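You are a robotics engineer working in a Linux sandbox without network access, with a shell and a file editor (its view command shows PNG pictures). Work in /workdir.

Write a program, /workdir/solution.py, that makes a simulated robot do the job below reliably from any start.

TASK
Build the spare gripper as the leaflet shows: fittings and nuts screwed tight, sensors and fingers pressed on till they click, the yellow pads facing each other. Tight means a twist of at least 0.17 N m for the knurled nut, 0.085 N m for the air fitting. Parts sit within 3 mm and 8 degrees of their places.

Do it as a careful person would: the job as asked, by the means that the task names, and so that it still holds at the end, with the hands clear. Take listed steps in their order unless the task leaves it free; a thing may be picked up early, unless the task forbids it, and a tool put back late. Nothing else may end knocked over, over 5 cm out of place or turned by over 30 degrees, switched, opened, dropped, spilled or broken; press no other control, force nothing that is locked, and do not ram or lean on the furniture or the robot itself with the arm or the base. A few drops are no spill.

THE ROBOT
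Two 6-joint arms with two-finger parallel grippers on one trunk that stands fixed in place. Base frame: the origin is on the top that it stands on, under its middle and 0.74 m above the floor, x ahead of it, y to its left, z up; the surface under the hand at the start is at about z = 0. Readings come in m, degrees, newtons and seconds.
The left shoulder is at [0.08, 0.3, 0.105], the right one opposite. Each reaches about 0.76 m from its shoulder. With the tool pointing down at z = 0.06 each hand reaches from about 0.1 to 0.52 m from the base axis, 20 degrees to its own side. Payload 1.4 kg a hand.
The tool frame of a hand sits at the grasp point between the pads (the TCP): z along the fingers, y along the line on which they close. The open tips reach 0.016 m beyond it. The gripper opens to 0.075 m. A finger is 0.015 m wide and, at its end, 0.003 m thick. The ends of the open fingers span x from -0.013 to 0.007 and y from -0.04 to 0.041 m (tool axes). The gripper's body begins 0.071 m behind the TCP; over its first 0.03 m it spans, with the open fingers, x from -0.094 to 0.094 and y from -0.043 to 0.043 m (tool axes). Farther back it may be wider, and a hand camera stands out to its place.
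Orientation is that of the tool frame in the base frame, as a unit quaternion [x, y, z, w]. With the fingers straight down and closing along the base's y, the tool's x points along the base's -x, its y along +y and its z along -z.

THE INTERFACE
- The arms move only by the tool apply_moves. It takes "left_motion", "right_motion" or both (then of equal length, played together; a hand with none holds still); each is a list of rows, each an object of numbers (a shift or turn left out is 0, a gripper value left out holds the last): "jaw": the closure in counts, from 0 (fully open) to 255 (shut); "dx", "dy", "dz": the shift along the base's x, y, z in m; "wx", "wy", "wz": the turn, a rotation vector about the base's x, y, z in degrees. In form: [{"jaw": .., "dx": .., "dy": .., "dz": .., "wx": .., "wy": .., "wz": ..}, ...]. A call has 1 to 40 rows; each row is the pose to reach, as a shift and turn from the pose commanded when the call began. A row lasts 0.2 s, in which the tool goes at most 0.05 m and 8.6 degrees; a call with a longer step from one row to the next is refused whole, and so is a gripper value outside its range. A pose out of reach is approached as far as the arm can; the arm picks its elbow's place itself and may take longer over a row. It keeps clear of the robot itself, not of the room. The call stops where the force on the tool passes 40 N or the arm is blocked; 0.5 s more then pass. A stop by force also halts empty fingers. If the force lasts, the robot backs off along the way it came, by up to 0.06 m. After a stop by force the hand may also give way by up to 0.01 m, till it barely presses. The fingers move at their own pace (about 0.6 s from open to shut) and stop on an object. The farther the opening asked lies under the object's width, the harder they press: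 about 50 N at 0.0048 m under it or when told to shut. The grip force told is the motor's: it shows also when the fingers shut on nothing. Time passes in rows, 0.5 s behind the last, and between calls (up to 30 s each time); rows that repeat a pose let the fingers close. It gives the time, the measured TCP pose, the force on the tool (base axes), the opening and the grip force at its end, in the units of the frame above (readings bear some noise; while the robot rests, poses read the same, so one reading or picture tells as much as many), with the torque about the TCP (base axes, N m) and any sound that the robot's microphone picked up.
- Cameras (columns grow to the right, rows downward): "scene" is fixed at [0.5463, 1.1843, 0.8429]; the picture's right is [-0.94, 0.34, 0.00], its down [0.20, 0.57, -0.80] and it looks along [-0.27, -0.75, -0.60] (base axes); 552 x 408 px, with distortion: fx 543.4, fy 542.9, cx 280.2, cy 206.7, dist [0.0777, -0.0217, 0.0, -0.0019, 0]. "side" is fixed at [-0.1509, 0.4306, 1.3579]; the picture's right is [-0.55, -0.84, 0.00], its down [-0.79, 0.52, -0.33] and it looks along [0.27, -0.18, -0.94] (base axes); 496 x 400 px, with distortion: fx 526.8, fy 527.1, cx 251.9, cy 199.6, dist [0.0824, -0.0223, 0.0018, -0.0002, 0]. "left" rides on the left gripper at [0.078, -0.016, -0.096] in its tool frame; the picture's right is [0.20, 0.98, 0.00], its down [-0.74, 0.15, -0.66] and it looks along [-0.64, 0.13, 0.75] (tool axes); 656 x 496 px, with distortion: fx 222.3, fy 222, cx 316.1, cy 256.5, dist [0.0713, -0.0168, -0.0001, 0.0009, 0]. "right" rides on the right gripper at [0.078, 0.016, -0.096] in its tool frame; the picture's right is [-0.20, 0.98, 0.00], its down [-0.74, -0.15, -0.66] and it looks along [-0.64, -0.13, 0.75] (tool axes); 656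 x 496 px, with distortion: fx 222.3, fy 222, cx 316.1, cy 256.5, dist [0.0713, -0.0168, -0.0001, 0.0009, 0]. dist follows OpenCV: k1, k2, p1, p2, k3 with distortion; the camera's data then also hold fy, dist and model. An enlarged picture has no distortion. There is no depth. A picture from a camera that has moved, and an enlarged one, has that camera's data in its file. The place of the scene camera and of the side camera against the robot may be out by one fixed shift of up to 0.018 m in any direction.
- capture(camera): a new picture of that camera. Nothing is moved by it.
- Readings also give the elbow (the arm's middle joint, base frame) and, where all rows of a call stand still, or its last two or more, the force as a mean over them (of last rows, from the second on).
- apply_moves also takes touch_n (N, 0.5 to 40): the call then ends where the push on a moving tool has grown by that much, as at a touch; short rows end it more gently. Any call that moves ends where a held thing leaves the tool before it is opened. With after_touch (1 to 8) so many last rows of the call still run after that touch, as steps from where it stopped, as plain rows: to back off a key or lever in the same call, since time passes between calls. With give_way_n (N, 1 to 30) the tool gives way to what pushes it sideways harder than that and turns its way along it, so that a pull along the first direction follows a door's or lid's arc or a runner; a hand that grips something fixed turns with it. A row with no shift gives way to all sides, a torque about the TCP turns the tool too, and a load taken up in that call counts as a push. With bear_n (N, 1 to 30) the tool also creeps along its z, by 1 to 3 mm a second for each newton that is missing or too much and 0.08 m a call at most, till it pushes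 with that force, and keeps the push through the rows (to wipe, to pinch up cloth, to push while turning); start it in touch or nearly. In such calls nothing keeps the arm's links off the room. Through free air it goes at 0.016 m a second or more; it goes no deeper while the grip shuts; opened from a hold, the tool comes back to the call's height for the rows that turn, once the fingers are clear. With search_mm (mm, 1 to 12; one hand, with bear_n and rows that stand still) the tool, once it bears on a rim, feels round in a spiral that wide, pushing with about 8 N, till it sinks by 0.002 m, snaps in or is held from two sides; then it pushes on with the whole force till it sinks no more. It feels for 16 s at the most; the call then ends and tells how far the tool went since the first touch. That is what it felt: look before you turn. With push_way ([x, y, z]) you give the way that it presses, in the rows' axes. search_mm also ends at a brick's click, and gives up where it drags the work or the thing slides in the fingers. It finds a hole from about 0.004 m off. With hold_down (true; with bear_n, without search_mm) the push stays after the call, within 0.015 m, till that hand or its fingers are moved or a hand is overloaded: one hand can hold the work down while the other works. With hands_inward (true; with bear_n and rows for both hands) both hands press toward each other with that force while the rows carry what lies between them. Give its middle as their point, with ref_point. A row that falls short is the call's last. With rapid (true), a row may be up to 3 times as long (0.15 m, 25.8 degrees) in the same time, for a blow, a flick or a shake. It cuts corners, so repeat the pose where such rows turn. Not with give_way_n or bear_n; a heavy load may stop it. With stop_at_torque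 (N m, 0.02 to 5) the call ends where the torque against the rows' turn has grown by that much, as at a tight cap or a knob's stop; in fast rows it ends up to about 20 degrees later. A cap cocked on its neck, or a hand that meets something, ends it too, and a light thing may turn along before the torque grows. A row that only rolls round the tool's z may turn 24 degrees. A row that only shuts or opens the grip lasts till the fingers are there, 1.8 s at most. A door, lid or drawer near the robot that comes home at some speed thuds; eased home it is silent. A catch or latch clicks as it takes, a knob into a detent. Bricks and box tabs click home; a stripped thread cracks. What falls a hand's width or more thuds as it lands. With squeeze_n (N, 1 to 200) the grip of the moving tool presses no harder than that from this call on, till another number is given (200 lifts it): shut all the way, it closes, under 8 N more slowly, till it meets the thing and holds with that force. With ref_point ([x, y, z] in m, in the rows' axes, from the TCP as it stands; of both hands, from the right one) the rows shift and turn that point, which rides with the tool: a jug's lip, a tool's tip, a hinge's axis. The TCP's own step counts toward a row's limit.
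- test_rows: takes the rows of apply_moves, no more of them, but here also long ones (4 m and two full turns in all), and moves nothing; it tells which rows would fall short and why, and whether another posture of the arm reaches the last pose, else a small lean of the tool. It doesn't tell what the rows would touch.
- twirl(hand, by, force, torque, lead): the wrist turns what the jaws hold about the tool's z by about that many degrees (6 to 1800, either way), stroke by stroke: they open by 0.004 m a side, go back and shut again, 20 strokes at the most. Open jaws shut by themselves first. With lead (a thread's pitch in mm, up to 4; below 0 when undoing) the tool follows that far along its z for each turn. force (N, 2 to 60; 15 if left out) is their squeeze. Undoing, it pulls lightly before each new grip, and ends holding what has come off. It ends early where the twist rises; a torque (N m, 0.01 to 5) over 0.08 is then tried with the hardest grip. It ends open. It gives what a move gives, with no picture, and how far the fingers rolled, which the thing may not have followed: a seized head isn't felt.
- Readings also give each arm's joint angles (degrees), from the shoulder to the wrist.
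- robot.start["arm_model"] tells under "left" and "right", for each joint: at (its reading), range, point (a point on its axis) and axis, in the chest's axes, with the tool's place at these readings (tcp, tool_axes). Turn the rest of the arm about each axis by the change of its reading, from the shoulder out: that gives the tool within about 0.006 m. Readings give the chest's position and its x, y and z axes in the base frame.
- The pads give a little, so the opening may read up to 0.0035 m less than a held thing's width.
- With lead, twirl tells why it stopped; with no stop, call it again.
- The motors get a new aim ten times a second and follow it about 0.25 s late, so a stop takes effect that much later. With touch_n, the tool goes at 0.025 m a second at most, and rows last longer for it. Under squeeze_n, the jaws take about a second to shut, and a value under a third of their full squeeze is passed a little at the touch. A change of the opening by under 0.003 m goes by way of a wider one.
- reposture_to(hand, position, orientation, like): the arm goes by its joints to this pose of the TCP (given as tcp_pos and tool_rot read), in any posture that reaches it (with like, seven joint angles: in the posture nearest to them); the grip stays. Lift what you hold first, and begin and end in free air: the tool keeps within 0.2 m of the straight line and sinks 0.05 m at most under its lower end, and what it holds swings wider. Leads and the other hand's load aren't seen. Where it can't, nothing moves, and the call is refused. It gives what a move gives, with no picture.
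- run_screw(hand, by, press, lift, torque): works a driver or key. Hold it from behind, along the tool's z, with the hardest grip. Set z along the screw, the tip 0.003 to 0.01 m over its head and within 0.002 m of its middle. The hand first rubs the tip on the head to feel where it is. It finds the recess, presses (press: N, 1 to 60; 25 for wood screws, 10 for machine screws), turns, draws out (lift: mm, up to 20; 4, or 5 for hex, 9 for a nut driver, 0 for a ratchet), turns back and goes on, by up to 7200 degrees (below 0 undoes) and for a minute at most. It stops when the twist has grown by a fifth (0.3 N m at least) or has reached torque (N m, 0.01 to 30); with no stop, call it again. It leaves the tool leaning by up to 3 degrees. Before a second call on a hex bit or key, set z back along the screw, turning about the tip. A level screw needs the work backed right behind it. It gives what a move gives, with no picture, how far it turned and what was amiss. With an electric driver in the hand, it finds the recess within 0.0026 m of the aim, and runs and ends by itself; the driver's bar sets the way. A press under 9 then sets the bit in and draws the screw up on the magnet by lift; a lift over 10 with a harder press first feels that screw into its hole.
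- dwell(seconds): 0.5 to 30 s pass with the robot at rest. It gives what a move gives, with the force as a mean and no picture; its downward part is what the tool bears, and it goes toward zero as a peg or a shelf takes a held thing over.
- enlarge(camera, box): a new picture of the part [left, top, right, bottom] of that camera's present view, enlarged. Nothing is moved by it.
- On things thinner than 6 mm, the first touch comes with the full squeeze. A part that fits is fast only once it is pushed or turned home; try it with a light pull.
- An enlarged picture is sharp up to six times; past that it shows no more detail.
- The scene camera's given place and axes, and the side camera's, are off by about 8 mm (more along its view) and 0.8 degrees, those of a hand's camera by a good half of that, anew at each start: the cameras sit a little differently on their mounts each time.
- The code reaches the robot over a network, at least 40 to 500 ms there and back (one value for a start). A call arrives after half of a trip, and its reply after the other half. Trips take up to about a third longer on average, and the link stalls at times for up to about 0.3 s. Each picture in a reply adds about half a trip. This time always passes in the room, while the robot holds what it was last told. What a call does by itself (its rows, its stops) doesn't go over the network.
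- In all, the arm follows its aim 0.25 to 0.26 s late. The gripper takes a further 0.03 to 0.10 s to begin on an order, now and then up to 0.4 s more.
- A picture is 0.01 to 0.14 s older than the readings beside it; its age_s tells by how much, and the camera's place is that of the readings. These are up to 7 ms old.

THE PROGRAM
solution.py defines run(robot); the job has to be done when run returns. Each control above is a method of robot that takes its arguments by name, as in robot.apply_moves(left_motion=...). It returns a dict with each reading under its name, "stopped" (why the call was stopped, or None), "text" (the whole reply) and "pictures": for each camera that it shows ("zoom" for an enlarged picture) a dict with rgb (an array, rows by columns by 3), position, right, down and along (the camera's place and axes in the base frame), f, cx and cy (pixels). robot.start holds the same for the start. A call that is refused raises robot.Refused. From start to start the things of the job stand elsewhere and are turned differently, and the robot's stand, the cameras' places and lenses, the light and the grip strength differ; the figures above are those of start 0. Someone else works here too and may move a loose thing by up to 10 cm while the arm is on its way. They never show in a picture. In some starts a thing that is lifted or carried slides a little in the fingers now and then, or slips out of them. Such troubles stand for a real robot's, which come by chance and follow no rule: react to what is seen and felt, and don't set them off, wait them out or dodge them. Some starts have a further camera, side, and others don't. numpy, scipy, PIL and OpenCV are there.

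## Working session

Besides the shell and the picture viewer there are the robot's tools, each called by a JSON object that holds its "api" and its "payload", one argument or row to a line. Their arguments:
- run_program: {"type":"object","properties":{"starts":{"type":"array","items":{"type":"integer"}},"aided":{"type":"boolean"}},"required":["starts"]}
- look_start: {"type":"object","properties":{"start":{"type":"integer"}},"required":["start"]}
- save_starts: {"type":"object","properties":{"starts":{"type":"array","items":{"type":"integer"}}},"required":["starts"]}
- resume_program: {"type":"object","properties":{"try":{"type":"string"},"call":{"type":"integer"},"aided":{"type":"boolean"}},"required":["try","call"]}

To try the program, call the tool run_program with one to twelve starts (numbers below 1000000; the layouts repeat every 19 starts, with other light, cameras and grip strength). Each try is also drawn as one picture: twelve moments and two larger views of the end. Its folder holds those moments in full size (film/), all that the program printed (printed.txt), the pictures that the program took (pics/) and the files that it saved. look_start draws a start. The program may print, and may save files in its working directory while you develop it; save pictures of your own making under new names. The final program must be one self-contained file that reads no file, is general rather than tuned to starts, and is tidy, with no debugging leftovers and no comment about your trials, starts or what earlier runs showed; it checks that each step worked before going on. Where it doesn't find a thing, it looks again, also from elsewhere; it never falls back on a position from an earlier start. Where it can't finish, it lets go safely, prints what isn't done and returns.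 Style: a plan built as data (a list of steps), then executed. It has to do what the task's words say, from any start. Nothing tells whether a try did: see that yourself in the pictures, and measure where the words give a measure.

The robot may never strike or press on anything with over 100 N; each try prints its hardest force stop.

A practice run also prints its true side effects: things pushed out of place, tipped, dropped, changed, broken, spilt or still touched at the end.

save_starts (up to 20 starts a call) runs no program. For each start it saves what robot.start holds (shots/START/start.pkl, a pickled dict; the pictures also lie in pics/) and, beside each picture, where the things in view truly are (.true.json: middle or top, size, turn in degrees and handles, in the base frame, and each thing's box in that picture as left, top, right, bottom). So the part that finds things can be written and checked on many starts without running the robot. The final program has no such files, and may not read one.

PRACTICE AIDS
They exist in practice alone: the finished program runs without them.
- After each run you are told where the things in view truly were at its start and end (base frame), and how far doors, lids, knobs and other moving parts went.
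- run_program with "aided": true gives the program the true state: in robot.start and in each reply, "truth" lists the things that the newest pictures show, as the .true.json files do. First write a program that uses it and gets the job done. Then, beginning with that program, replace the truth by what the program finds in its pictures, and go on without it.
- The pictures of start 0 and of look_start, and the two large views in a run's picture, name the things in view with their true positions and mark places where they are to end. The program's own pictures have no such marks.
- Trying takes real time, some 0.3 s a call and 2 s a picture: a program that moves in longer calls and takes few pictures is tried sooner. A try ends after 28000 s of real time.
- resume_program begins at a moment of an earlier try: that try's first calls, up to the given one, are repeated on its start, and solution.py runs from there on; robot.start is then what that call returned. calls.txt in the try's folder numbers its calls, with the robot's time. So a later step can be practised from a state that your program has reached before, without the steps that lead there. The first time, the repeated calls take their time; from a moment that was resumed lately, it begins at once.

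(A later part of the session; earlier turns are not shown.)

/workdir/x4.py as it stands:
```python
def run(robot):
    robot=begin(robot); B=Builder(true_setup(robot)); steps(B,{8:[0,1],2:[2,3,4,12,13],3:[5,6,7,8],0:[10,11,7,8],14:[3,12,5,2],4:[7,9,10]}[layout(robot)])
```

{"api": "run_program", "payload": {
  "starts": [8,2,3,0,14,4],
  "aided": true
}}

```text
start 8: the program ran to its end; ended at 344 s after 180 calls; force stops 0; side effects: none; picture: runs/024_start8/film.png
truly, at the start (base frame, m): gripper housing middle [0.177, -0.008, 0.03], turned 19.0 degrees; pinion middle [0.018, 0.08, 0.013], turned 46.0 degrees; gripper cover middle [0.37, 0.163, 0.016], turned -88.0 degrees; toothed jaw middle [0.339, -0.072, 0.018], turned -26.0 degrees; dowel pin middle [0.36, -0.38, 0.014], turned 11.0 degrees; toothed jaw middle [0.225, 0.324, 0.018], turned 79.0 degrees; dowel pin middle [0.34, -0.449, 0.014], turned 164.0 degrees; gripper finger middle [0.386, 0.312, 0.034], turned 69.0 degrees; knurled nut middle [0.214, -0.384, 0.009], turned 1.0 degrees; air fitting middle [0.369, -0.184, 0.018], turned -14.0 degrees; jaw sensor middle [0.393, -0.243, 0.024], turned 12.0 degrees; gripper finger middle [0.207, 0.23, 0.034], turned 97.0 degrees; knurled nut middle [0.235, -0.455, 0.009], turned -41.0 degrees; air fitting middle [0.071, -0.127, 0.018], turned -128.0 degrees; jaw sensor middle [0.323, -0.139, 0.024], turned -165.0 degrees; pin holder middle [0.303, -0.32, 0.013], turned -90.0 degrees
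truly, at the end (base frame, m): gripper housing middle [0.174, -0.01, 0.03], turned 14.0 degrees; pinion middle [0.018, 0.08, 0.013], turned 46.0 degrees; gripper cover middle [0.37, 0.163, 0.016], turned -88.0 degrees; toothed jaw middle [0.339, -0.072, 0.018], turned -26.0 degrees; dowel pin middle [0.36, -0.38, 0.014], turned 11.0 degrees; toothed jaw middle [0.225, 0.324, 0.018], turned 79.0 degrees; dowel pin middle [0.34, -0.449, 0.014], turned 164.0 degrees; gripper finger middle [0.386, 0.312, 0.034], turned 69.0 degrees; knurled nut middle [0.214, -0.384, 0.009], turned 1.0 degrees; air fitting middle [0.211, -0.054, 0.048], turned 35.0 degrees; jaw sensor middle [0.393, -0.243, 0.024], turned 12.0 degrees; gripper finger middle [0.207, 0.23, 0.034], turned 97.0 degrees; knurled nut middle [0.235, -0.455, 0.009], turned -41.0 degrees; air fitting middle [0.163, -0.066, 0.048], turned -101.0 degrees; jaw sensor middle [0.323, -0.139, 0.024], turned -165.0 degrees; heat sink middle [0.183, 0.408, 0.027], turned -86.0 degrees
done

start 2: the program ran to its end; ended at 187 s after 161 calls; force stops 0; side effects: gr finger0 is still touched; picture: runs/024_start2/film.png
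truly, at the start (base frame, m): gripper housing middle [0.276, 0.004, 0.03], turned 73.0 degrees; pinion middle [0.405, -0.069, 0.013], turned 113.0 degrees; gripper cover middle [0.405, 0.227, 0.016], turned -85.0 degrees; toothed jaw middle [0.197, 0.245, 0.018], turned 4.0 degrees; dowel pin middle [0.174, -0.221, 0.014], turned -32.0 degrees; toothed jaw middle [0.457, 0.39, 0.018], turned 141.0 degrees; dowel pin middle [0.363, -0.371, 0.014], turned 20.0 degrees; gripper finger middle [0.239, 0.156, 0.034], turned 162.0 degrees; knurled nut middle [0.307, -0.135, 0.009], turned 35.0 degrees; air fitting middle [0.304, -0.191, 0.018], turned 103.0 degrees; jaw sensor middle [0.263, -0.267, 0.024], turned -92.0 degrees; gripper finger middle [0.304, 0.294, 0.034], turned -160.0 degrees; knurled nut middle [0.587, -0.25, 0.009], turned -50.0 degrees; air fitting middle [0.195, -0.32, 0.018], turned 110.0 degrees; jaw sensor middle [0.311, -0.308, 0.024], turned -47.0 degrees; pin holder middle [0.4, -0.304, 0.013], turned -110.0 degrees
truly, at the end (base frame, m): gripper housing middle [0.276, 0.004, 0.03], turned 73.0 degrees; pinion middle [0.274, 0.005, 0.039], turned 178.0 degrees; gripper cover middle [0.405, 0.227, 0.016], turned -85.0 degrees; toothed jaw middle [0.26, 0.019, 0.044], turned -106.0 degrees; dowel pin middle [0.174, -0.221, 0.014], turned -32.0 degrees; toothed jaw middle [0.287, -0.009, 0.044], turned 73.0 degrees; dowel pin middle [0.363, -0.371, 0.014], turned 20.0 degrees; gripper finger middle [0.268, -0.029, 0.081], turned 74.0 degrees; knurled nut middle [0.307, -0.135, 0.009], turned 35.0 degrees; air fitting middle [0.304, -0.191, 0.018], turned 103.0 degrees; jaw sensor middle [0.263, -0.267, 0.024], turned -92.0 degrees; gripper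 finger middle [0.304, 0.294, 0.034], turned -160.0 degrees; knurled nut middle [0.587, -0.25, 0.009], turned -50.0 degrees; air fitting middle [0.195, -0.32, 0.018], turned 110.0 degrees; jaw sensor middle [0.311, -0.308, 0.024], turned -47.0 degrees; pin holder middle [0.4, -0.304, 0.013], turned -110.0 degrees
failed first finger the first finger didn't click

start 3: the program ran to its end; ended at 135 s after 103 calls; force stops 0; side effects: none; picture: runs/024_start3/film.png
truly, at the start (base frame, m): gripper housing middle [0.336, -0.096, 0.03], turned -95.0 degrees; pinion middle [0.397, 0.062, 0.013], turned 70.0 degrees; gripper cover middle [0.375, 0.179, 0.016], turned -109.0 degrees; toothed jaw middle [0.216, 0.017, 0.018], turned -67.0 degrees; dowel pin middle [0.475, -0.073, 0.014], turned -149.0 degrees; toothed jaw middle [0.462, 0.337, 0.018], turned 178.0 degrees; dowel pin middle [0.421, -0.395, 0.014], turned 22.0 degrees; gripper finger middle [0.091, 0.105, 0.034], turned -115.0 degrees; knurled nut middle [0.073, -0.125, 0.009], turned -49.0 degrees; air fitting middle [0.193, -0.081, 0.018], turned 42.0 degrees; jaw sensor middle [0.454, -0.157, 0.024], turned -93.0 degrees; gripper finger middle [0.211, 0.328, 0.034], turned 54.0 degrees; knurled nut middle [0.22, -0.181, 0.009], turned 113.0 degrees; air fitting middle [0.452, -0.198, 0.018], turned 162.0 degrees; jaw sensor middle [0.165, -0.158, 0.024], turned -130.0 degrees; pin holder middle [0.353, -0.27, 0.013], turned -90.0 degrees
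truly, at the end (base frame, m): gripper housing middle [0.336, -0.096, 0.03], turned -95.0 degrees; pinion middle [0.397, 0.062, 0.013], turned 70.0 degrees; gripper cover middle [0.338, -0.095, 0.042], turned -95.0 degrees; toothed jaw middle [0.216, 0.017, 0.018], turned -67.0 degrees; dowel pin middle [0.475, -0.073, 0.014], turned -149.0 degrees; toothed jaw middle [0.462, 0.337, 0.018], turned 178.0 degrees; dowel pin middle [0.314, -0.165, 0.04], turned 55.0 degrees; gripper finger middle [0.091, 0.105, 0.034], turned -115.0 degrees; knurled nut middle [0.073, -0.125, 0.009], turned -49.0 degrees; air fitting middle [0.193, -0.081, 0.018], turned 42.0 degrees; jaw sensor middle [0.454, -0.157, 0.024], turned -93.0 degrees; gripper finger middle [0.211, 0.328, 0.034], turned 54.0 degrees; knurled nut middle [0.22, -0.181, 0.009], turned 113.0 degrees; air fitting middle [0.452, -0.198, 0.018], turned 162.0 degrees; jaw sensor middle [0.165, -0.158, 0.024], turned -130.0 degrees; pin holder middle [0.353, -0.27, 0.013], turned -90.0 degrees
failed second dowel pin the dowel isn't where it was
failed first knurled nut no way to bring the nut to its place
done

start 0: the program ran to its end; ended at 96 s after 68 calls; force stops 0; side effects: gr sensor1 is still touched; picture: runs/024_start0/film.png
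truly, at the start (base frame, m): gripper housing middle [0.363, 0.182, 0.03], turned -91.0 degrees; pinion middle [0.295, 0.058, 0.013], turned 160.0 degrees; gripper cover middle [0.439, 0.409, 0.016], turned -98.0 degrees; toothed jaw middle [0.187, 0.452, 0.018], turned -20.0 degrees; dowel pin middle [0.23, -0.189, 0.014], turned 55.0 degrees; toothed jaw middle [0.483, 0.263, 0.018], turned -89.0 degrees; dowel pin middle [0.2, -0.091, 0.014], turned 20.0 degrees; gripper finger middle [0.429, 0.571, 0.034], turned -34.0 degrees; knurled nut middle [0.298, -0.066, 0.009], turned 117.0 degrees; air fitting middle [0.251, 0.104, 0.018], turned -146.0 degrees; jaw sensor middle [0.501, 0.181, 0.024], turned 33.0 degrees; gripper finger middle [0.34, 0.368, 0.034], turned 63.0 degrees; knurled nut middle [0.226, 0.21, 0.009], turned 99.0 degrees; air fitting middle [0.526, -0.066, 0.018], turned 160.0 degrees; jaw sensor middle [0.386, 0.047, 0.024], turned 122.0 degrees; cover rest middle [0.439, 0.409, 0.006], turned -98.0 degrees
truly, at the end (base frame, m): gripper housing middle [0.363, 0.182, 0.03], turned -91.0 degrees; pinion middle [0.295, 0.058, 0.013], turned 160.0 degrees; gripper cover middle [0.439, 0.409, 0.016], turned -98.0 degrees; toothed jaw middle [0.187, 0.452, 0.018], turned -20.0 degrees; dowel pin middle [0.23, -0.189, 0.014], turned 55.0 degrees; toothed jaw middle [0.483, 0.263, 0.018], turned -89.0 degrees; dowel pin middle [0.2, -0.091, 0.014], turned 20.0 degrees; gripper finger middle [0.429, 0.571, 0.034], turned -34.0 degrees; knurled nut middle [0.298, -0.066, 0.009], turned 117.0 degrees; air fitting middle [0.251, 0.104, 0.018], turned -146.0 degrees; jaw sensor middle [0.501, 0.181, 0.024], turned 33.0 degrees; gripper finger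 middle [0.34, 0.368, 0.034], turned 63.0 degrees; knurled nut middle [0.226, 0.21, 0.009], turned 99.0 degrees; air fitting middle [0.526, -0.066, 0.018], turned 160.0 degrees; jaw sensor middle [0.417, 0.156, 0.044], turned 105.0 degrees; gripper leaflet middle [0.642, 0.18, 0.133], turned -90.0 degrees
failed first sensor the first sensor didn't click

start 14: the program ran to its end; ended at 197 s after 168 calls; force stops 0; side effects: none; picture: runs/024_start14/film.png
truly, at the start (base frame, m): gripper housing middle [0.287, 0.223, 0.03], turned -96.0 degrees; pinion middle [0.408, -0.032, 0.013], turned 31.0 degrees; gripper cover middle [0.269, 0.44, 0.016], turned -68.0 degrees; toothed jaw middle [0.36, 0.069, 0.018], turned 11.0 degrees; dowel pin middle [0.086, 0.038, 0.014], turned -41.0 degrees; toothed jaw middle [0.144, 0.136, 0.018], turned -98.0 degrees; dowel pin middle [0.417, 0.211, 0.014], turned -122.0 degrees; gripper finger middle [-0.003, 0.42, 0.034], turned 105.0 degrees; knurled nut middle [0.246, 0.065, 0.009], turned 128.0 degrees; air fitting middle [0.128, -0.01, 0.018], turned 13.0 degrees; jaw sensor middle [0.365, -0.218, 0.024], turned -9.0 degrees; gripper finger middle [0.134, 0.542, 0.034], turned 94.0 degrees; knurled nut middle [0.058, 0.159, 0.009], turned -67.0 degrees; air fitting middle [0.201, 0.069, 0.018], turned 8.0 degrees; jaw sensor middle [0.12, 0.037, 0.024], turned -155.0 degrees; cover rest middle [0.269, 0.44, 0.006], turned -68.0 degrees
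truly, at the end (base frame, m): gripper housing middle [0.287, 0.223, 0.03], turned -96.0 degrees; pinion middle [0.29, 0.223, 0.039], turned 144.0 degrees; gripper cover middle [0.269, 0.44, 0.016], turned -68.0 degrees; toothed jaw middle [0.36, 0.069, 0.018], turned 11.0 degrees; dowel pin middle [0.086, 0.038, 0.014], turned -41.0 degrees; toothed jaw middle [0.274, 0.235, 0.044], turned -96.0 degrees; dowel pin middle [0.265, 0.154, 0.04], turned 114.0 degrees; gripper finger middle [-0.003, 0.42, 0.034], turned 105.0 degrees; knurled nut middle [0.246, 0.065, 0.009], turned 128.0 degrees; air fitting middle [0.128, -0.01, 0.018], turned 13.0 degrees; jaw sensor middle [0.365, -0.218, 0.024], turned -9.0 degrees; gripper finger middle [0.134, 0.542, 0.034], turned 94.0 degrees; knurled nut middle [0.058, 0.159, 0.009], turned -67.0 degrees; air fitting middle [0.201, 0.069, 0.018], turned 8.0 degrees; jaw sensor middle [0.12, 0.037, 0.024], turned -155.0 degrees; cover rest middle [0.269, 0.44, 0.006], turned -68.0 degrees
failed first finger the finger isn't where it was
done

start 4: the program ran to its end; ended at 317 s after 263 calls; force stops 0; side effects: gr sensor0 is still touched; picture: runs/024_start4/film.png
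truly, at the start (base frame, m): gripper housing middle [0.294, -0.209, 0.03], turned 169.0 degrees; pinion middle [0.349, -0.095, 0.013], turned 176.0 degrees; gripper cover middle [0.33, 0.067, 0.016], turned -93.0 degrees; toothed jaw middle [0.19, -0.01, 0.018], turned -123.0 degrees; dowel pin middle [0.38, -0.325, 0.014], turned 123.0 degrees; toothed jaw middle [0.235, 0.182, 0.018], turned 32.0 degrees; dowel pin middle [0.251, -0.53, 0.014], turned 62.0 degrees; gripper finger middle [0.094, -0.064, 0.034], turned -51.0 degrees; knurled nut middle [0.387, -0.367, 0.009], turned -61.0 degrees; air fitting middle [0.169, -0.385, 0.018], turned 62.0 degrees; jaw sensor middle [0.105, -0.465, 0.024], turned -45.0 degrees; gripper finger middle [0.32, 0.194, 0.034], turned -127.0 degrees; knurled nut middle [0.151, -0.267, 0.009], turned -161.0 degrees; air fitting middle [0.144, -0.19, 0.018], turned -47.0 degrees; jaw sensor middle [0.217, -0.386, 0.024], turned -74.0 degrees; orange load plug middle [0.348, 0.309, 0.028], turned 0.0 degrees
truly, at the end (base frame, m): gripper housing middle [0.293, -0.206, 0.03], turned 166.0 degrees; pinion middle [0.35, -0.076, 0.013], turned -175.0 degrees; gripper cover middle [0.32, -0.112, 0.004], turned 176.0 degrees; toothed jaw middle [0.19, -0.01, 0.018], turned -123.0 degrees; dowel pin middle [0.38, -0.325, 0.014], turned 123.0 degrees; toothed jaw middle [0.235, 0.182, 0.018], turned 32.0 degrees; dowel pin middle [0.251, -0.53, 0.014], turned 62.0 degrees; gripper finger middle [0.094, -0.064, 0.034], turned -51.0 degrees; knurled nut middle [0.365, -0.213, 0.055], turned 17.0 degrees; air fitting middle [0.169, -0.385, 0.018], turned 62.0 degrees; jaw sensor middle [0.255, -0.253, 0.044], turned 59.0 degrees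; gripper finger middle [0.32, 0.194, 0.034], turned -127.0 degrees; knurled nut middle [0.151, -0.267, 0.009], turned -161.0 degrees; air fitting middle [0.144, -0.19, 0.018], turned -47.0 degrees; jaw sensor middle [0.217, -0.386, 0.024], turned -74.0 degrees; heat sink middle [0.263, 0.38, 0.027], turned -87.0 degrees
failed cover the part slipped out of the right hand
failed second knurled nut the housing isn't where it was
failed first sensor the first sensor didn't click
```

```bash
cd /workdir; cat > lg.sh <<'E'
#!/bin/bash
# lg.sh RUN_startN [pattern]
grep -E "${2:-=====|try|IN |TRUE|stroke|press|FAILED|Trouble|Lost|Dropped|Error|route}" runs/$1/log.txt | sed -E 's/ +/ /g; s/\[ /[/g; s/ \]/]/g' | cut -c1-${3:-210}
E
chmod +x lg.sh; for s in 8 2 3 0; do echo "--- $s"; ./lg.sh 024_start$s; done
```

```text
--- 8
[38 67s] ===== first air fitting cpu 10
[40 77s] route right 4.9 lean 0 None
[58 104s] try 0 settled [-0.37 -0.34 0.1 -0.03 0.22 0.13] landed [0.27 -0.69 3.19 -0.82 0.4 0.01] end [0.27 -0.69 3.19 -0.82 0.4 0.01] f [0.2 -0.8 -1.5] 
[59 104s] IN fitting 0 [0.74 -0.62 3.37 -1.01 0.88 0.76]
[60 109s] stroke 0 115 130 130 [1.11 -0.9 2.94 0.09 1.88 -128.98] [2.1 1.8 1.] [-0.1 0.04 0.04] 18.599999999999998 
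[66 124s] stroke 1 180 180 310 [-1.78 -3.77 1.73 -0.58 -0.8 -128.74] [1. -0.6 2.2] [-0.06 0.11 0.] 18.0 
[74 141s] stroke 2 180 180 490 [0.65 -3.59 1.12 0.22 -1.57 -127.67] [3. 2.4 3.7] [-0.38 0.02 0.09] 16.7 
[82 157s] stroke 3 180 180 670 [0.04 -4.39 -1.01 -0.51 -1.36 -127.62] [1.4 -1.1 0.8] [-0.22 0.02 0.03] 16.6 
[89 173s] stroke 4 180 180 850 [-0.69 -4.4 -2.08 -1.44 -1.93 -127.16] [1.4 -2.3 1.5] [0.32 -0.11 0.03] 16.9 
[97 190s] stroke 5 180 180 1030 [-0.51 -5. -3.11 -0.62 -1.34 -126.61] [2.8 -0.5 3.1] [-0.14 0.13 0.01] 16.8 
[105 204s] stroke 6 180 180 1210 [3.54 -1.55 -3.51 -0.24 -0.74 -24.6] [-0.2 0.3 -0.4] [-0.03 -0.02 -0.1] 16.9 stopped in row 8 (right hand): the torque grew by the amount asked; the commanded pose is now the me
[110 210s] TRUE fitting [25.91 -53.62 -8.] yaw 21 tilt 0 housing [0.176, -0.01, 0.03] 16.0
[110 210s] ===== second air fitting cpu 15
[112 214s] route right 5.1 lean 0 None
[131 241s] try 0 settled [-0.32 -0.39 -0.23 0.11 0.37 0.06] landed [0.1 -1.06 2.68 -0.87 0.51 -0.] end [0.1 -1.06 2.68 -0.87 0.51 -0.] f [-1.7 -2.3 1.] 
[132 241s] IN fitting 0 [0.83 -0.65 3.17 -0.8 0.83 -0.57]
[133 246s] stroke 0 125 125 125 [1.09 -0.85 2.98 0.32 1.29 -124.6] [-0.6 -0.2 0.5] [-0.06 -0.21 0.03] 18.5 
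[141 264s] stroke 1 180 180 305 [-0.4 -1.03 1.8 0.53 -0.31 -123.34] [-0.2 1.5 0.4] [-0.13 -0.09 0.02] 16.8 
[147 279s] stroke 2 180 180 485 [0.01 -1.44 0.63 0.49 -0.43 -122.05] [0.4 -0.4 2.3] [-0.05 -0.32 0.1] 17.0 
[153 293s] stroke 3 180 180 665 [1.54 -2.02 0.08 1.09 -0.91 -121.01] [2. 3.6 1.6] [-0.24 0.03 -0.04] 17.4 
[161 310s] stroke 4 180 180 845 [-0.32 -1.58 -0.93 0.59 -1.13 -120.05] [0.7 -0.3 0.4] [0. -0.04 0.02] 16.9 
[168 325s] stroke 5 180 180 1025 [-0.76 -2.23 -1.75 0.09 -1.3 -119.11] [0.6 -0.8 3.2] [0.25 -0.16 -0.01] 17.2 
[175 338s] stroke 6 180 180 1205 [1.93 0.69 -2.11 0.45 -0.89 18.21] [-0.9 0.2 -0.2] [0. -0.02 -0.1] 17.1 stopped in row 5 (right hand): the torque grew by the amount asked; the commanded pose is now the measure
[180 343s] TRUE fitting [25.26 -54.14 -8.] yaw 21 tilt 0 housing [0.174, -0.01, 0.03] 14.0
[180 343s] TRUE fitting [-24.22 -54.18 -8.] yaw -115 tilt 0 housing [0.174, -0.01, 0.03] 14.0
--- 2
[38 46s] ===== pinion cpu 9
[40 56s] route right 3.3 lean 0 None
[65 80s] try 0 settled [-0.76 -2.17 -2.25 -0.46 0.38 0.26] landed [-0.58 -0.23 12.52 0.23 0.86 -0.2] end [0.66 0.57 -0.37 -0.04 -0.08 0.06] f [2.1 2.4 2.4] 
[66 80s] IN pinion 0 [1.79 -0.15 -0.92 0.63 -1.64 -0.19]
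[71 84s] TRUE pinion [0.37 -0.3 -12.] yaw 105 tilt 0 housing [0.276, 0.004, 0.03] 73.0
[71 84s] ===== first toothed jaw cpu 12
[74 92s] route left 1.3 lean 0 None
[98 117s] try 0 settled [-0.67 -0.17 -1.06 0.17 0.14 -0.39] landed [-0.83 -1.47 9.21 0.26 -0.32 0.07] end [-0.35 -2.31 -2.53 -0.39 0.33 0.16] f [4.2 -4.5 3.4] 
[99 117s] IN rack 0 [-0.77 -1.96 -2.36 -0.8 0.26 0.05]
[104 121s] TRUE rack [-10.17 -17.11 -12.] yaw 0 tilt 0 housing [0.276, 0.004, 0.03] 73.0
[104 121s] ===== second toothed jaw cpu 16
[106 126s] route left 1.9 lean 0 None
[127 149s] try 0 settled [-0.34 -0.13 -0.14 0.13 0.1 0.] landed [0.18 0.31 8.95 0.31 -0.22 -0.] end [0.12 0.02 -0.37 0.12 -0.08 -0.] f [-0.9 0.2 1.2] 
[128 149s] IN rack 0 [-1.7 0.1 -0.09 0.19 1.09 -0.84]
[133 154s] TRUE rack [9.67 17.19 -12.] yaw -179 tilt 0 housing [0.276, 0.004, 0.03] 73.0
[133 154s] TRUE rack [-10.17 -17.11 -12.] yaw 0 tilt 0 housing [0.276, 0.004, 0.03] 73.0
[133 154s] ===== first finger cpu 19
[135 158s] route left 2.9 lean 0 None
[156 180s] try 0 settled [-0.03 0.4 0.07 0.16 0.17 -0.01] landed [-0.44 -0.84 10.7 0.35 -0.54 0.02] end [0.42 -0.46 -0.45 0.15 -0.24 0.02] f [0.2 -2.4 0.8] 
[157 180s] IN finger 0 [-1.02 -0.06 0.16 -0.03 -0.01 0.15]
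[158 182s] press 12 [-1.23 -0.45 -2.56 -1.19 1.31 0.14] [0.2 -1.1 9.3] heard: snap
[159 185s] press 20 [-1.23 -0.06 -3.59 -2.61 1.53 0.13] [-1.9 -1.1 17.1] 
[160 187s] press 30 [-1.6 0.98 -5.14 -3.75 2.11 0.12] [-4. -0.9 25.5] 
[160 187s] FAILED Traceback (most recent call last):
 try: B.mount(step); truth_report(step.kind)
 self.press(hold, step, route.goal, housing)
 File "solution.py", line 1465, in press
 raise Trouble(f"the {step.name} didn't click")
<run_path>.Trouble: the first finger didn't click
[161 187s] TRUE finger [-33.9 -4.5 8.] yaw 1 tilt 4 housing [0.276, 0.004, 0.03] 73.0
--- 3
[38 50s] ===== first dowel pin cpu 9
[40 59s] route right 5.6 lean 0 None
[60 81s] try 0 settled [0.27 -0.11 0.92 0.06 -0.18 0.01] landed [0.14 -0.16 9.7 -0.41 -0.26 0.09] end [0.08 1.35 0.37 0.29 0.19 -0.15] f [2.4 1.8 3.5] 
[61 81s] IN dowel 0 [-1.99 4.7 1.13 0.06 -0.52 0.06]
[66 85s] TRUE dowel [70.65 -18.4 -12.] yaw 150 tilt 0 housing [0.336, -0.096, 0.03] -95.0
[66 85s] ===== second dowel pin cpu 11
[68 89s] route right 7.5 lean 0 None
[71 92s] FAILED Traceback (most recent call last):
 try: B.mount(step); truth_report(step.kind)
 hold, route = self.pick(part, step)
 raise Lost(part)
<run_path>.Lost: the dowel isn't where it was
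[71 92s] ===== cover cpu 12
[74 103s] route left 20.6 lean 15 None
[97 130s] try 0 settled [-1.23 -0.84 1.15 -0.13 -0.1 -0.07] landed [0.31 0.69 21.36 0.04 0.12 0.15] end [-0.86 -0.37 -0.34 -0.02 0.02 0.06] f [0.8 -1.3 2.5] 
[98 130s] IN cover 0 [-0.34 -0.14 0.62 0.07 0.26 0.11]
[103 135s] TRUE cover [-1.17 -0.59 0.] yaw 0 tilt 0 housing [0.336, -0.096, 0.03] -95.0
[103 135s] ===== first knurled nut cpu 15
[103 135s] FAILED Traceback (most recent call last):
 try: B.mount(step); truth_report(step.kind)
 hold, route = self.pick(part, step)
 raise Trouble(f"no way to bring the {part.kind.name} to its place")
<run_path>.Trouble: no way to bring the nut to its place
--- 0
[38 53s] ===== first sensor cpu 9
[40 63s] route left 5.6 lean 0 None
[63 88s] try 0 settled [-1.5 1.26 -2.3 0.2 0.24 0.31] landed [0.58 0.02 14.87 -0.55 0.11 -0.17] end [0.69 -0.26 -0.25 -0.23 -0.05 0.06] f [0.9 -0.6 -1.1] heard: snap
[64 88s] IN sensor 0 [0.83 0.56 -0.5 -0.35 0.08 0.06]
[65 91s] press 12 [1.53 0.63 -1.95 0.31 -0.14 0.05] [5.1 -2.7 13.1] 
[66 93s] press 20 [0.75 1.63 -3.09 1.4 -0.56 0.15] [5.6 -2. 17.1] 
[67 96s] press 30 [0.99 1.36 -5.04 2.72 -1.01 0.14] [1.9 -0.1 25.3] 
[67 96s] FAILED Traceback (most recent call last):
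 try: B.mount(step); truth_report(step.kind)
 self.press(hold, step, route.goal, housing)
 File "solution.py", line 1465, in press
 raise Trouble(f"the {step.name} didn't click")
<run_path>.Trouble: the first sensor didn't click
[68 96s] TRUE sensor [25.05 51.95 -18.] yaw -164 tilt 0 housing [0.363, 0.182, 0.03] -91.0
```

```bash
cd /workdir && cat modules.txt && wc -l $(cat modules.txt) debug.py x3.py x4.py
```

```text
geo.py vis.py shapes.py sight.py kinds.py arm.py hand.py room.py route.py plan.py work.py
   64 geo.py
  256 vis.py
   99 shapes.py
  175 sight.py
  160 kinds.py
   76 arm.py
  171 hand.py
  146 room.py
   95 route.py
   22 plan.py
  249 work.py
   66 debug.py
   40 x3.py
    2 x4.py
 1621 total
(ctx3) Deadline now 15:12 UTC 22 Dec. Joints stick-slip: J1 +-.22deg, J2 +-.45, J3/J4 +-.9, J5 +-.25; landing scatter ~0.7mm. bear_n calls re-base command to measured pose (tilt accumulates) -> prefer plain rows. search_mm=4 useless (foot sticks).
Fitting in 009 was just on the rim (1.5-2mm off: vision bias along line of sight from model scale). TOP=38.
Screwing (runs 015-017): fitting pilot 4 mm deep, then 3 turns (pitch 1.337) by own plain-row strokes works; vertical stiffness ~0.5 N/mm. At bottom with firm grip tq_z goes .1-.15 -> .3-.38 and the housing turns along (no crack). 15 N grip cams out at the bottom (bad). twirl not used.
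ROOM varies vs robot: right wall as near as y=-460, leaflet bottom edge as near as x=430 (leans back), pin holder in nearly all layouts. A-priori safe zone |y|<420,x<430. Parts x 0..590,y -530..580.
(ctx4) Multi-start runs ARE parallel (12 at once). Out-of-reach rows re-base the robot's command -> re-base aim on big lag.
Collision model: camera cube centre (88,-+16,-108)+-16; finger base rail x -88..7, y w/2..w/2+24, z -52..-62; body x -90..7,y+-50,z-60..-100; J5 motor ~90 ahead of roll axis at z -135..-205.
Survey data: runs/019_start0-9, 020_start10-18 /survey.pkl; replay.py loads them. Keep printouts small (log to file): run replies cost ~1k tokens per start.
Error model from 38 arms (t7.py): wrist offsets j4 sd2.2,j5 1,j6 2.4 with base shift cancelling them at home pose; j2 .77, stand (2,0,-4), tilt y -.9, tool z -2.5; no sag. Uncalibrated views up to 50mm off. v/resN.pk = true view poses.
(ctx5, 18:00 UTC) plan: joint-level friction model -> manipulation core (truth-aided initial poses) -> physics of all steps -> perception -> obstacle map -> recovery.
```

```bash
cd /workdir && cat geo.py vis.py
```

```text
from collections import namedtuple
from functools import cached_property, lru_cache

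import cv2
import numpy as np
from scipy.spatial import ConvexHull, cKDTree
from scipy.spatial.transform import Rotation

X, Y, Z = np.eye(3)


def unit(v):
    return np.asarray(v, float) / max(np.linalg.norm(v), 1e-12)


def turn(vector):
    """Rotation matrix of a rotation vector in degrees."""
    return cv2.Rodrigues(np.radians(np.asarray(vector, float)))[0]


def angles(rot):
    """Rotation vector in degrees of a rotation matrix."""
    return np.degrees(Rotation.from_matrix(rot[:3, :3]).as_rotvec())


def pose(place=(0, 0, 0), rot=np.eye(3)):
    out = np.eye(4)
    out[:3, :3], out[:3, 3] = rot, place
    return out


def flat(x, y, z=0.0, yaw=0.0):
    return pose((x, y, z), turn(Z * yaw))


def inv(t):
    return pose(-t[:3, :3].T @ t[:3, 3], t[:3, :3].T)


def carry(t, points):
    return np.asarray(points, float) @ t[:3, :3].T + t[:3, 3]


def nudge(t, step):
    """The pose shifted by step[:3] and turned about its own origin by step[3:], in outer axes."""
    return pose(t[:3, 3] + step[:3], turn(step[3:]) @ t[:3, :3])


def gap(a, b):
    """The step that nudges pose b onto pose a."""
    return np.r_[a[:3, 3] - b[:3, 3], angles(a[:3, :3] @ b[:3, :3].T)]


def wrap(angle, period=360):
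    return (angle + period / 2) % period - period / 2


def yaw_of(t):
    return np.degrees(np.arctan2(t[1, 0] - t[0, 1], t[0, 0] + t[1, 1]))


def squared(matrix):
    u, _, vt = np.linalg.svd(matrix)
    return u @ vt
from geo import *


class View:
    """A picture with its camera: pose (camera to world), pinhole and distortion."""

    def __init__(self, picture):
        self.rgb = picture.get("rgb")
        axes = np.array([picture["right"], picture["down"], picture["along"]], float).T
        self.pose = pose(np.array(picture["position"]) * 1000, squared(axes))
        self.focal = np.array([picture["f"], picture.get("fy", picture["f"])])
        self.centre = np.array([picture["cx"], picture["cy"]])
        self.dist = np.array(picture.get("dist", np.zeros(5)), float)
        self._tones = {}

    def project(self, points):
        local = (np.asarray(points, float) - self.pose[:3, 3]) @ self.pose[:3, :3]
        xy = local[..., :2] / np.maximum(local[..., 2:], 1.0)
        r2 = np.minimum((xy ** 2).sum(-1, keepdims=True), 3.5)
        return xy * (1 + self.dist[0] * r2 + self.dist[1] * r2 ** 2) * self.focal + self.centre

    def ray(self, pixels):
        seen = xy = (np.asarray(pixels, float) - self.centre) / self.focal
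        for _ in range(6):
            r2 = np.minimum((xy ** 2).sum(-1, keepdims=True), 3.5)
            xy = seen / (1 + self.dist[0] * r2 + self.dist[1] * r2 ** 2)
        return np.concatenate([xy, np.ones_like(xy[..., :1])], -1) @ self.pose[:3, :3].T

    def hit(self, pixels, height=0.0):
        ray = self.ray(pixels)
        return self.pose[:3, 3] + ray * (height - self.pose[2, 3]) / np.minimum(ray[..., 2:], -1e-3)

    def inside(self, pixels, margin=3):
        rows, columns = self.rgb.shape[:2]
        return ((pixels >= margin) & (pixels < (columns - margin, rows - margin))).all(-1)

    def scale(self, point):
        """Pixels per mm at a point."""
        return self.focal[0] / ((point - self.pose[:3, 3]) @ self.pose[:3, 2])

    @cached_property
    def paints(self):
        return Paints(self, self.hand.table)

    def tones(self, blur=1.0):
        """Log colours, so that contrast doesn't depend on the light."""
        if blur not in self._tones:
            smooth = cv2.GaussianBlur(self.rgb.astype(np.float32), (0, 0), blur)
            self._tones[blur] = np.log(smooth + 0.3 * np.median(self.rgb) + 5).astype(np.float32)
        return self._tones[blur]


def sample(image, pixels, border=cv2.BORDER_REPLICATE):
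    pixels = np.asarray(pixels, np.float32)
    return cv2.remap(image, pixels[..., 0], pixels[..., 1], cv2.INTER_LINEAR, borderMode=border)


class Shape:
    """A part as the camera sees it: edges, round walls and convex solids that hide what is behind."""

    def __init__(self, step=1.5):
        self.step = step
        self.points, self.tangents = np.zeros((0, 3)), np.zeros((0, 3))
        self.walls, self.solids, self.coat = [], [], "grey"

    def paint(self, coat):
        """Sets the paint of the solids that follow."""
        self.coat = coat
        return self

    def edge(self, points, tangents):
        self.points = np.r_[self.points, points]
        self.tangents = np.r_[self.tangents, np.broadcast_to(tangents, np.shape(points))]
        return self

    def line(self, a, b):
        a, b = np.array(a, float), np.array(b, float)
        count = max(2, int(np.linalg.norm(b - a) / self.step + 0.37))
        return self.edge(a + np.outer((np.arange(count) + 0.5) / count, b - a), unit(b - a))

    def loop(self, corners):
        for a, b in zip(corners, np.roll(corners, 1, 0)):
            self.line(a, b)
        return self

    def ring(self, radius, z, x=0.0, y=0.0):
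        phi = np.linspace(0, 2 * np.pi, max(32, int(2 * np.pi * radius / self.step + 0.37)), endpoint=False)
        c, s = np.cos(phi), np.sin(phi)
        return self.edge(np.c_[x + radius * c, y + radius * s, z + 0 * c], np.c_[-s, c, 0 * c])

    def solid(self, corners):
        hull = ConvexHull(corners)
        self.solids.append((np.array(corners, float), np.unique(hull.equations.round(6), axis=0), self.coat))
        return self

    def block(self, x0, x1, y0, y1, z0, z1, edges=""):
        """A box; edges tells which of its top, bottom and side edges show."""
        plan = [(x0, y0), (x1, y0), (x1, y1), (x0, y1)]
        top, bottom = ([(x, y, z) for x, y in plan] for z in (z1, z0))
        if "t" in edges:
            self.loop(top)
        if "b" in edges:
            self.loop(bottom)
        if "s" in edges:
            for a, b in zip(top, bottom):
                self.line(a, b)
        return self.solid(top + bottom)

    def barrel(self, radius, z0, z1, x=0.0, y=0.0, edges="s"):
        """An upright cylinder; edges as for a block."""
        if "t" in edges:
            self.ring(radius, z1, x, y)
        if "b" in edges:
            self.ring(radius, z0, x, y)
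        if "s" in edges:
            count = max(2, int((z1 - z0) / self.step + 0.37))
            self.walls += [(x, y, z0 + (z1 - z0) * (i + 0.5) / count, radius) for i in range(count)]
        phi = np.linspace(0, 2 * np.pi, 16, endpoint=False)
        return self.solid([(x + radius * np.cos(p), y + radius * np.sin(p), z) for p in phi for z in (z0, z1)])

    def outline(self, eye):
        """All edge points and tangents, with those of the round walls as seen from eye."""
        if not self.walls:
            return self.points, self.tangents
        walls = np.array(self.walls)
        away = eye[:2] - walls[:, :2]
        bearing = np.arctan2(away[:, 1], away[:, 0])
        spread = np.arccos(np.clip(walls[:, 3] / np.linalg.norm(away, axis=1), 0, 1))
        rims = [walls[:, :3] + walls[:, 3:] * np.c_[np.cos(phi), np.sin(phi), 0 * phi]
                for phi in (bearing - spread, bearing + spread)]
        return np.vstack([self.points] + rims), np.r_[self.tangents, np.tile(Z, (2 * len(walls), 1))]

    def join(self, other, at):
        """Adds another shape at a pose."""
        self.edge(carry(at, other.points), other.tangents @ at[:3, :3].T)
        self.walls += [(*carry(at, wall[:3]), wall[3]) for wall in other.walls]
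        self.solids += [(carry(at, corners), planes @ inv(at), coat) for corners, planes, coat in other.solids]
        return self

    def corners(self):
        return np.vstack([corners for corners, _, _ in self.solids])

    def distance(self, points, coat=None):
        """About how far each point is from the solids (of one paint); negative inside."""
        return np.min([(points @ planes[:, :3].T + planes[:, 3]).max(1)
                       for _, planes, paint in self.solids if coat in (None, paint)], 0)

    def hides(self, eye, points, grow=-0.25):
        """Which of the points lie behind or in a solid, each grown by so much."""
        hidden = np.zeros(len(points), bool)
        for _, planes, _ in self.solids:
            room = -(planes[:, :3] @ eye + planes[:, 3] - grow)
            rate = (points - eye) @ planes[:, :3].T
            reach = room / np.where(np.abs(rate) < 1e-9, 1e-9, rate)
            enter = np.where(rate < 0, reach, 0).max(1)
            leave = np.where(rate >= 0, reach, 1).min(1)
            hidden |= enter < np.minimum(leave, 1)
        return hidden


class Edges:
    """The edges of a shape at a pose in one view, with the contrast found across each."""

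    def __init__(self, view, shape, at, reach, screens=(), blur=1.0):
        eye = view.pose[:3, 3]
        local_eye = carry(inv(at), eye)
        points, tangents = shape.outline(local_eye)
        world = carry(at, points)
        pixels = view.project(world)
        along = view.project(carry(at, points + 0.1 * tangents)) - pixels
        length = np.linalg.norm(along, axis=1)
        keep = view.inside(pixels) & (length > 0.02 * view.scale(at[:3, 3]))
        keep[keep] = ~shape.hides(local_eye, points[keep])
        for other, where, grow in screens:
            back = inv(where)
            keep[keep] = ~other.hides(carry(back, eye), carry(back, world[keep]), grow)
        self.view, self.keep, self.points, self.pixels = view, keep, points[keep], pixels[keep]
        along = along[keep] / length[keep, None]
        self.normals = along[:, ::-1] * (1, -1)
        self.offsets = np.arange(-reach, reach + 0.01, 0.5 * blur)
        self.contrast = np.zeros((len(along), len(self.offsets)))
        if len(along):
            steps = np.arange(-2, len(self.offsets) + 2) * 0.5 * blur - reach
            across = self.pixels[:, None] + steps[:, None] * self.normals[:, None]
            tones = sum(sample(view.tones(blur), across + k * blur * along[:, None]) for k in (-1.5, 0, 1.5)) / 3
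            rise = np.sqrt(((tones[:, 3:] - tones[:, :-3]) ** 2).mean(-1))
            rise = (rise[:, 1:] + rise[:, :-1]) / 2
            self.peaks(rise)

    def peaks(self, rise):
        """Keeps the local maxima of the contrast, placed to a fraction of a step."""
        left, mid, right = rise[:, :-2], rise[:, 1:-1], rise[:, 2:]
        top = (mid > left) & (mid >= right)
        shift = 0.5 * (right - left) / np.maximum(2 * mid - left - right, 1e-6)
        self.spots = self.offsets[1:-1] + np.where(top, shift, 0) * (self.offsets[1] - self.offsets[0])
        self.contrast = np.where(top, mid ** 2 / (mid ** 2 + 0.05 ** 2), 0)

    def offset(self, at):
        return ((self.view.project(carry(at, self.points)) - self.pixels) * self.normals).sum(1)

    def pull(self, now, width):
        """Where the picture's edges draw each point, and how firmly."""
        weight = self.contrast * np.exp(-0.5 * ((self.spots - now[:, None]) / width) ** 2)
        total = weight.sum(1)
        return (weight * self.spots).sum(1) / (total + 1e-9), total / (total + 0.3)

    def support(self, at, width=1.2):
        """For each point, how well a clear edge lies on it (0 to 1)."""
        return (self.contrast * np.exp(-0.5 * ((self.spots - self.offset(at)[:, None]) / width) ** 2)).max(1)


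def fit(view, shape, start, spread, reach=4.0, screens=(), prior=None):
    """The pose near start whose edges match the picture, with its share of matched edges and its certainty.

    spread holds the expected error of the prior pose (mm and degrees, world axes); reach is the search width in mm.
    """
    prior = start if prior is None else prior
    stiffness = np.diag(1 / np.asarray(spread, float) ** 2)
    at, width = start, max(reach * view.scale(start[:3, 3]) / 2, 1.5)
    while True:
        edges = Edges(view, shape, at, 3 * width + 2, screens, blur=2.0 if width > 8 else 1.0)
        if len(edges.points) < 10:
            return at, 0.0, stiffness
        base = edges.offset(at)
        slopes = np.array([edges.offset(nudge(at, 0.01 * e)) - base for e in np.eye(6)]).T / 0.01
        step, start_gap = np.zeros(6), gap(at, prior)
        for narrow in np.geomspace(1, 0.5, 6):
            now = slopes @ step
            goal, weight = edges.pull(now, max(width * narrow, 1.0))
            weight = weight / (max(width * narrow, 1.0) ** 2 + 1)
            certainty = slopes.T @ (slopes * weight[:, None]) + stiffness
            step += np.linalg.solve(certainty, slopes.T @ (weight * (goal - now)) - stiffness @ (start_gap + step))
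        at = nudge(at, step)
        if width <= 1.5:
            return at, float(edges.support(at).mean()), certainty
        width = max(width / 2, 1.5)


def likely_places(view, shape, at, span, screens, most=2):
    """The level shifts of a pose, by up to span mm, under which the shape's edges line up best with the picture's."""
    edges, middle = Edges(view, shape, at, 2, screens), carry(at, shape.corners().mean(0))
    if len(edges.points) < 10:
        return [at]
    step = max(span * view.scale(middle) / 12, 1.5)
    dx, dy = (cv2.Sobel(view.tones(), cv2.CV_32F, k, 1 - k) for k in (1, 0))
    xx, xy, yy = (cv2.GaussianBlur(cv2.transform(p, np.ones((1, 3))), (0, 0), 0.5 * step) for p in (dx * dx, dx * dy, dy * dy))
    grain = cv2.merge([xx - yy, 2 * xy]) / (xx + yy + 0.03)[..., None]
    shifts = np.mgrid[-12:13, -12:13].reshape(2, -1).T * step
    pixels, (u, v) = edges.pixels[::len(edges.pixels) // 300 + 1], edges.normals[::len(edges.pixels) // 300 + 1].T
    scores = (sample(grain, pixels + shifts[:, None], cv2.BORDER_CONSTANT) * np.c_[u * u - v * v, 2 * u * v]).sum((1, 2))
    places = []
    for _ in range(most):
        best = shifts[scores.argmax()]
        places.append(pose(view.hit(view.project(middle) + best, middle[2]) - middle) @ at)
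        scores[np.linalg.norm(shifts - best, axis=1) < 2.5 * step] = -np.inf
    return places
```

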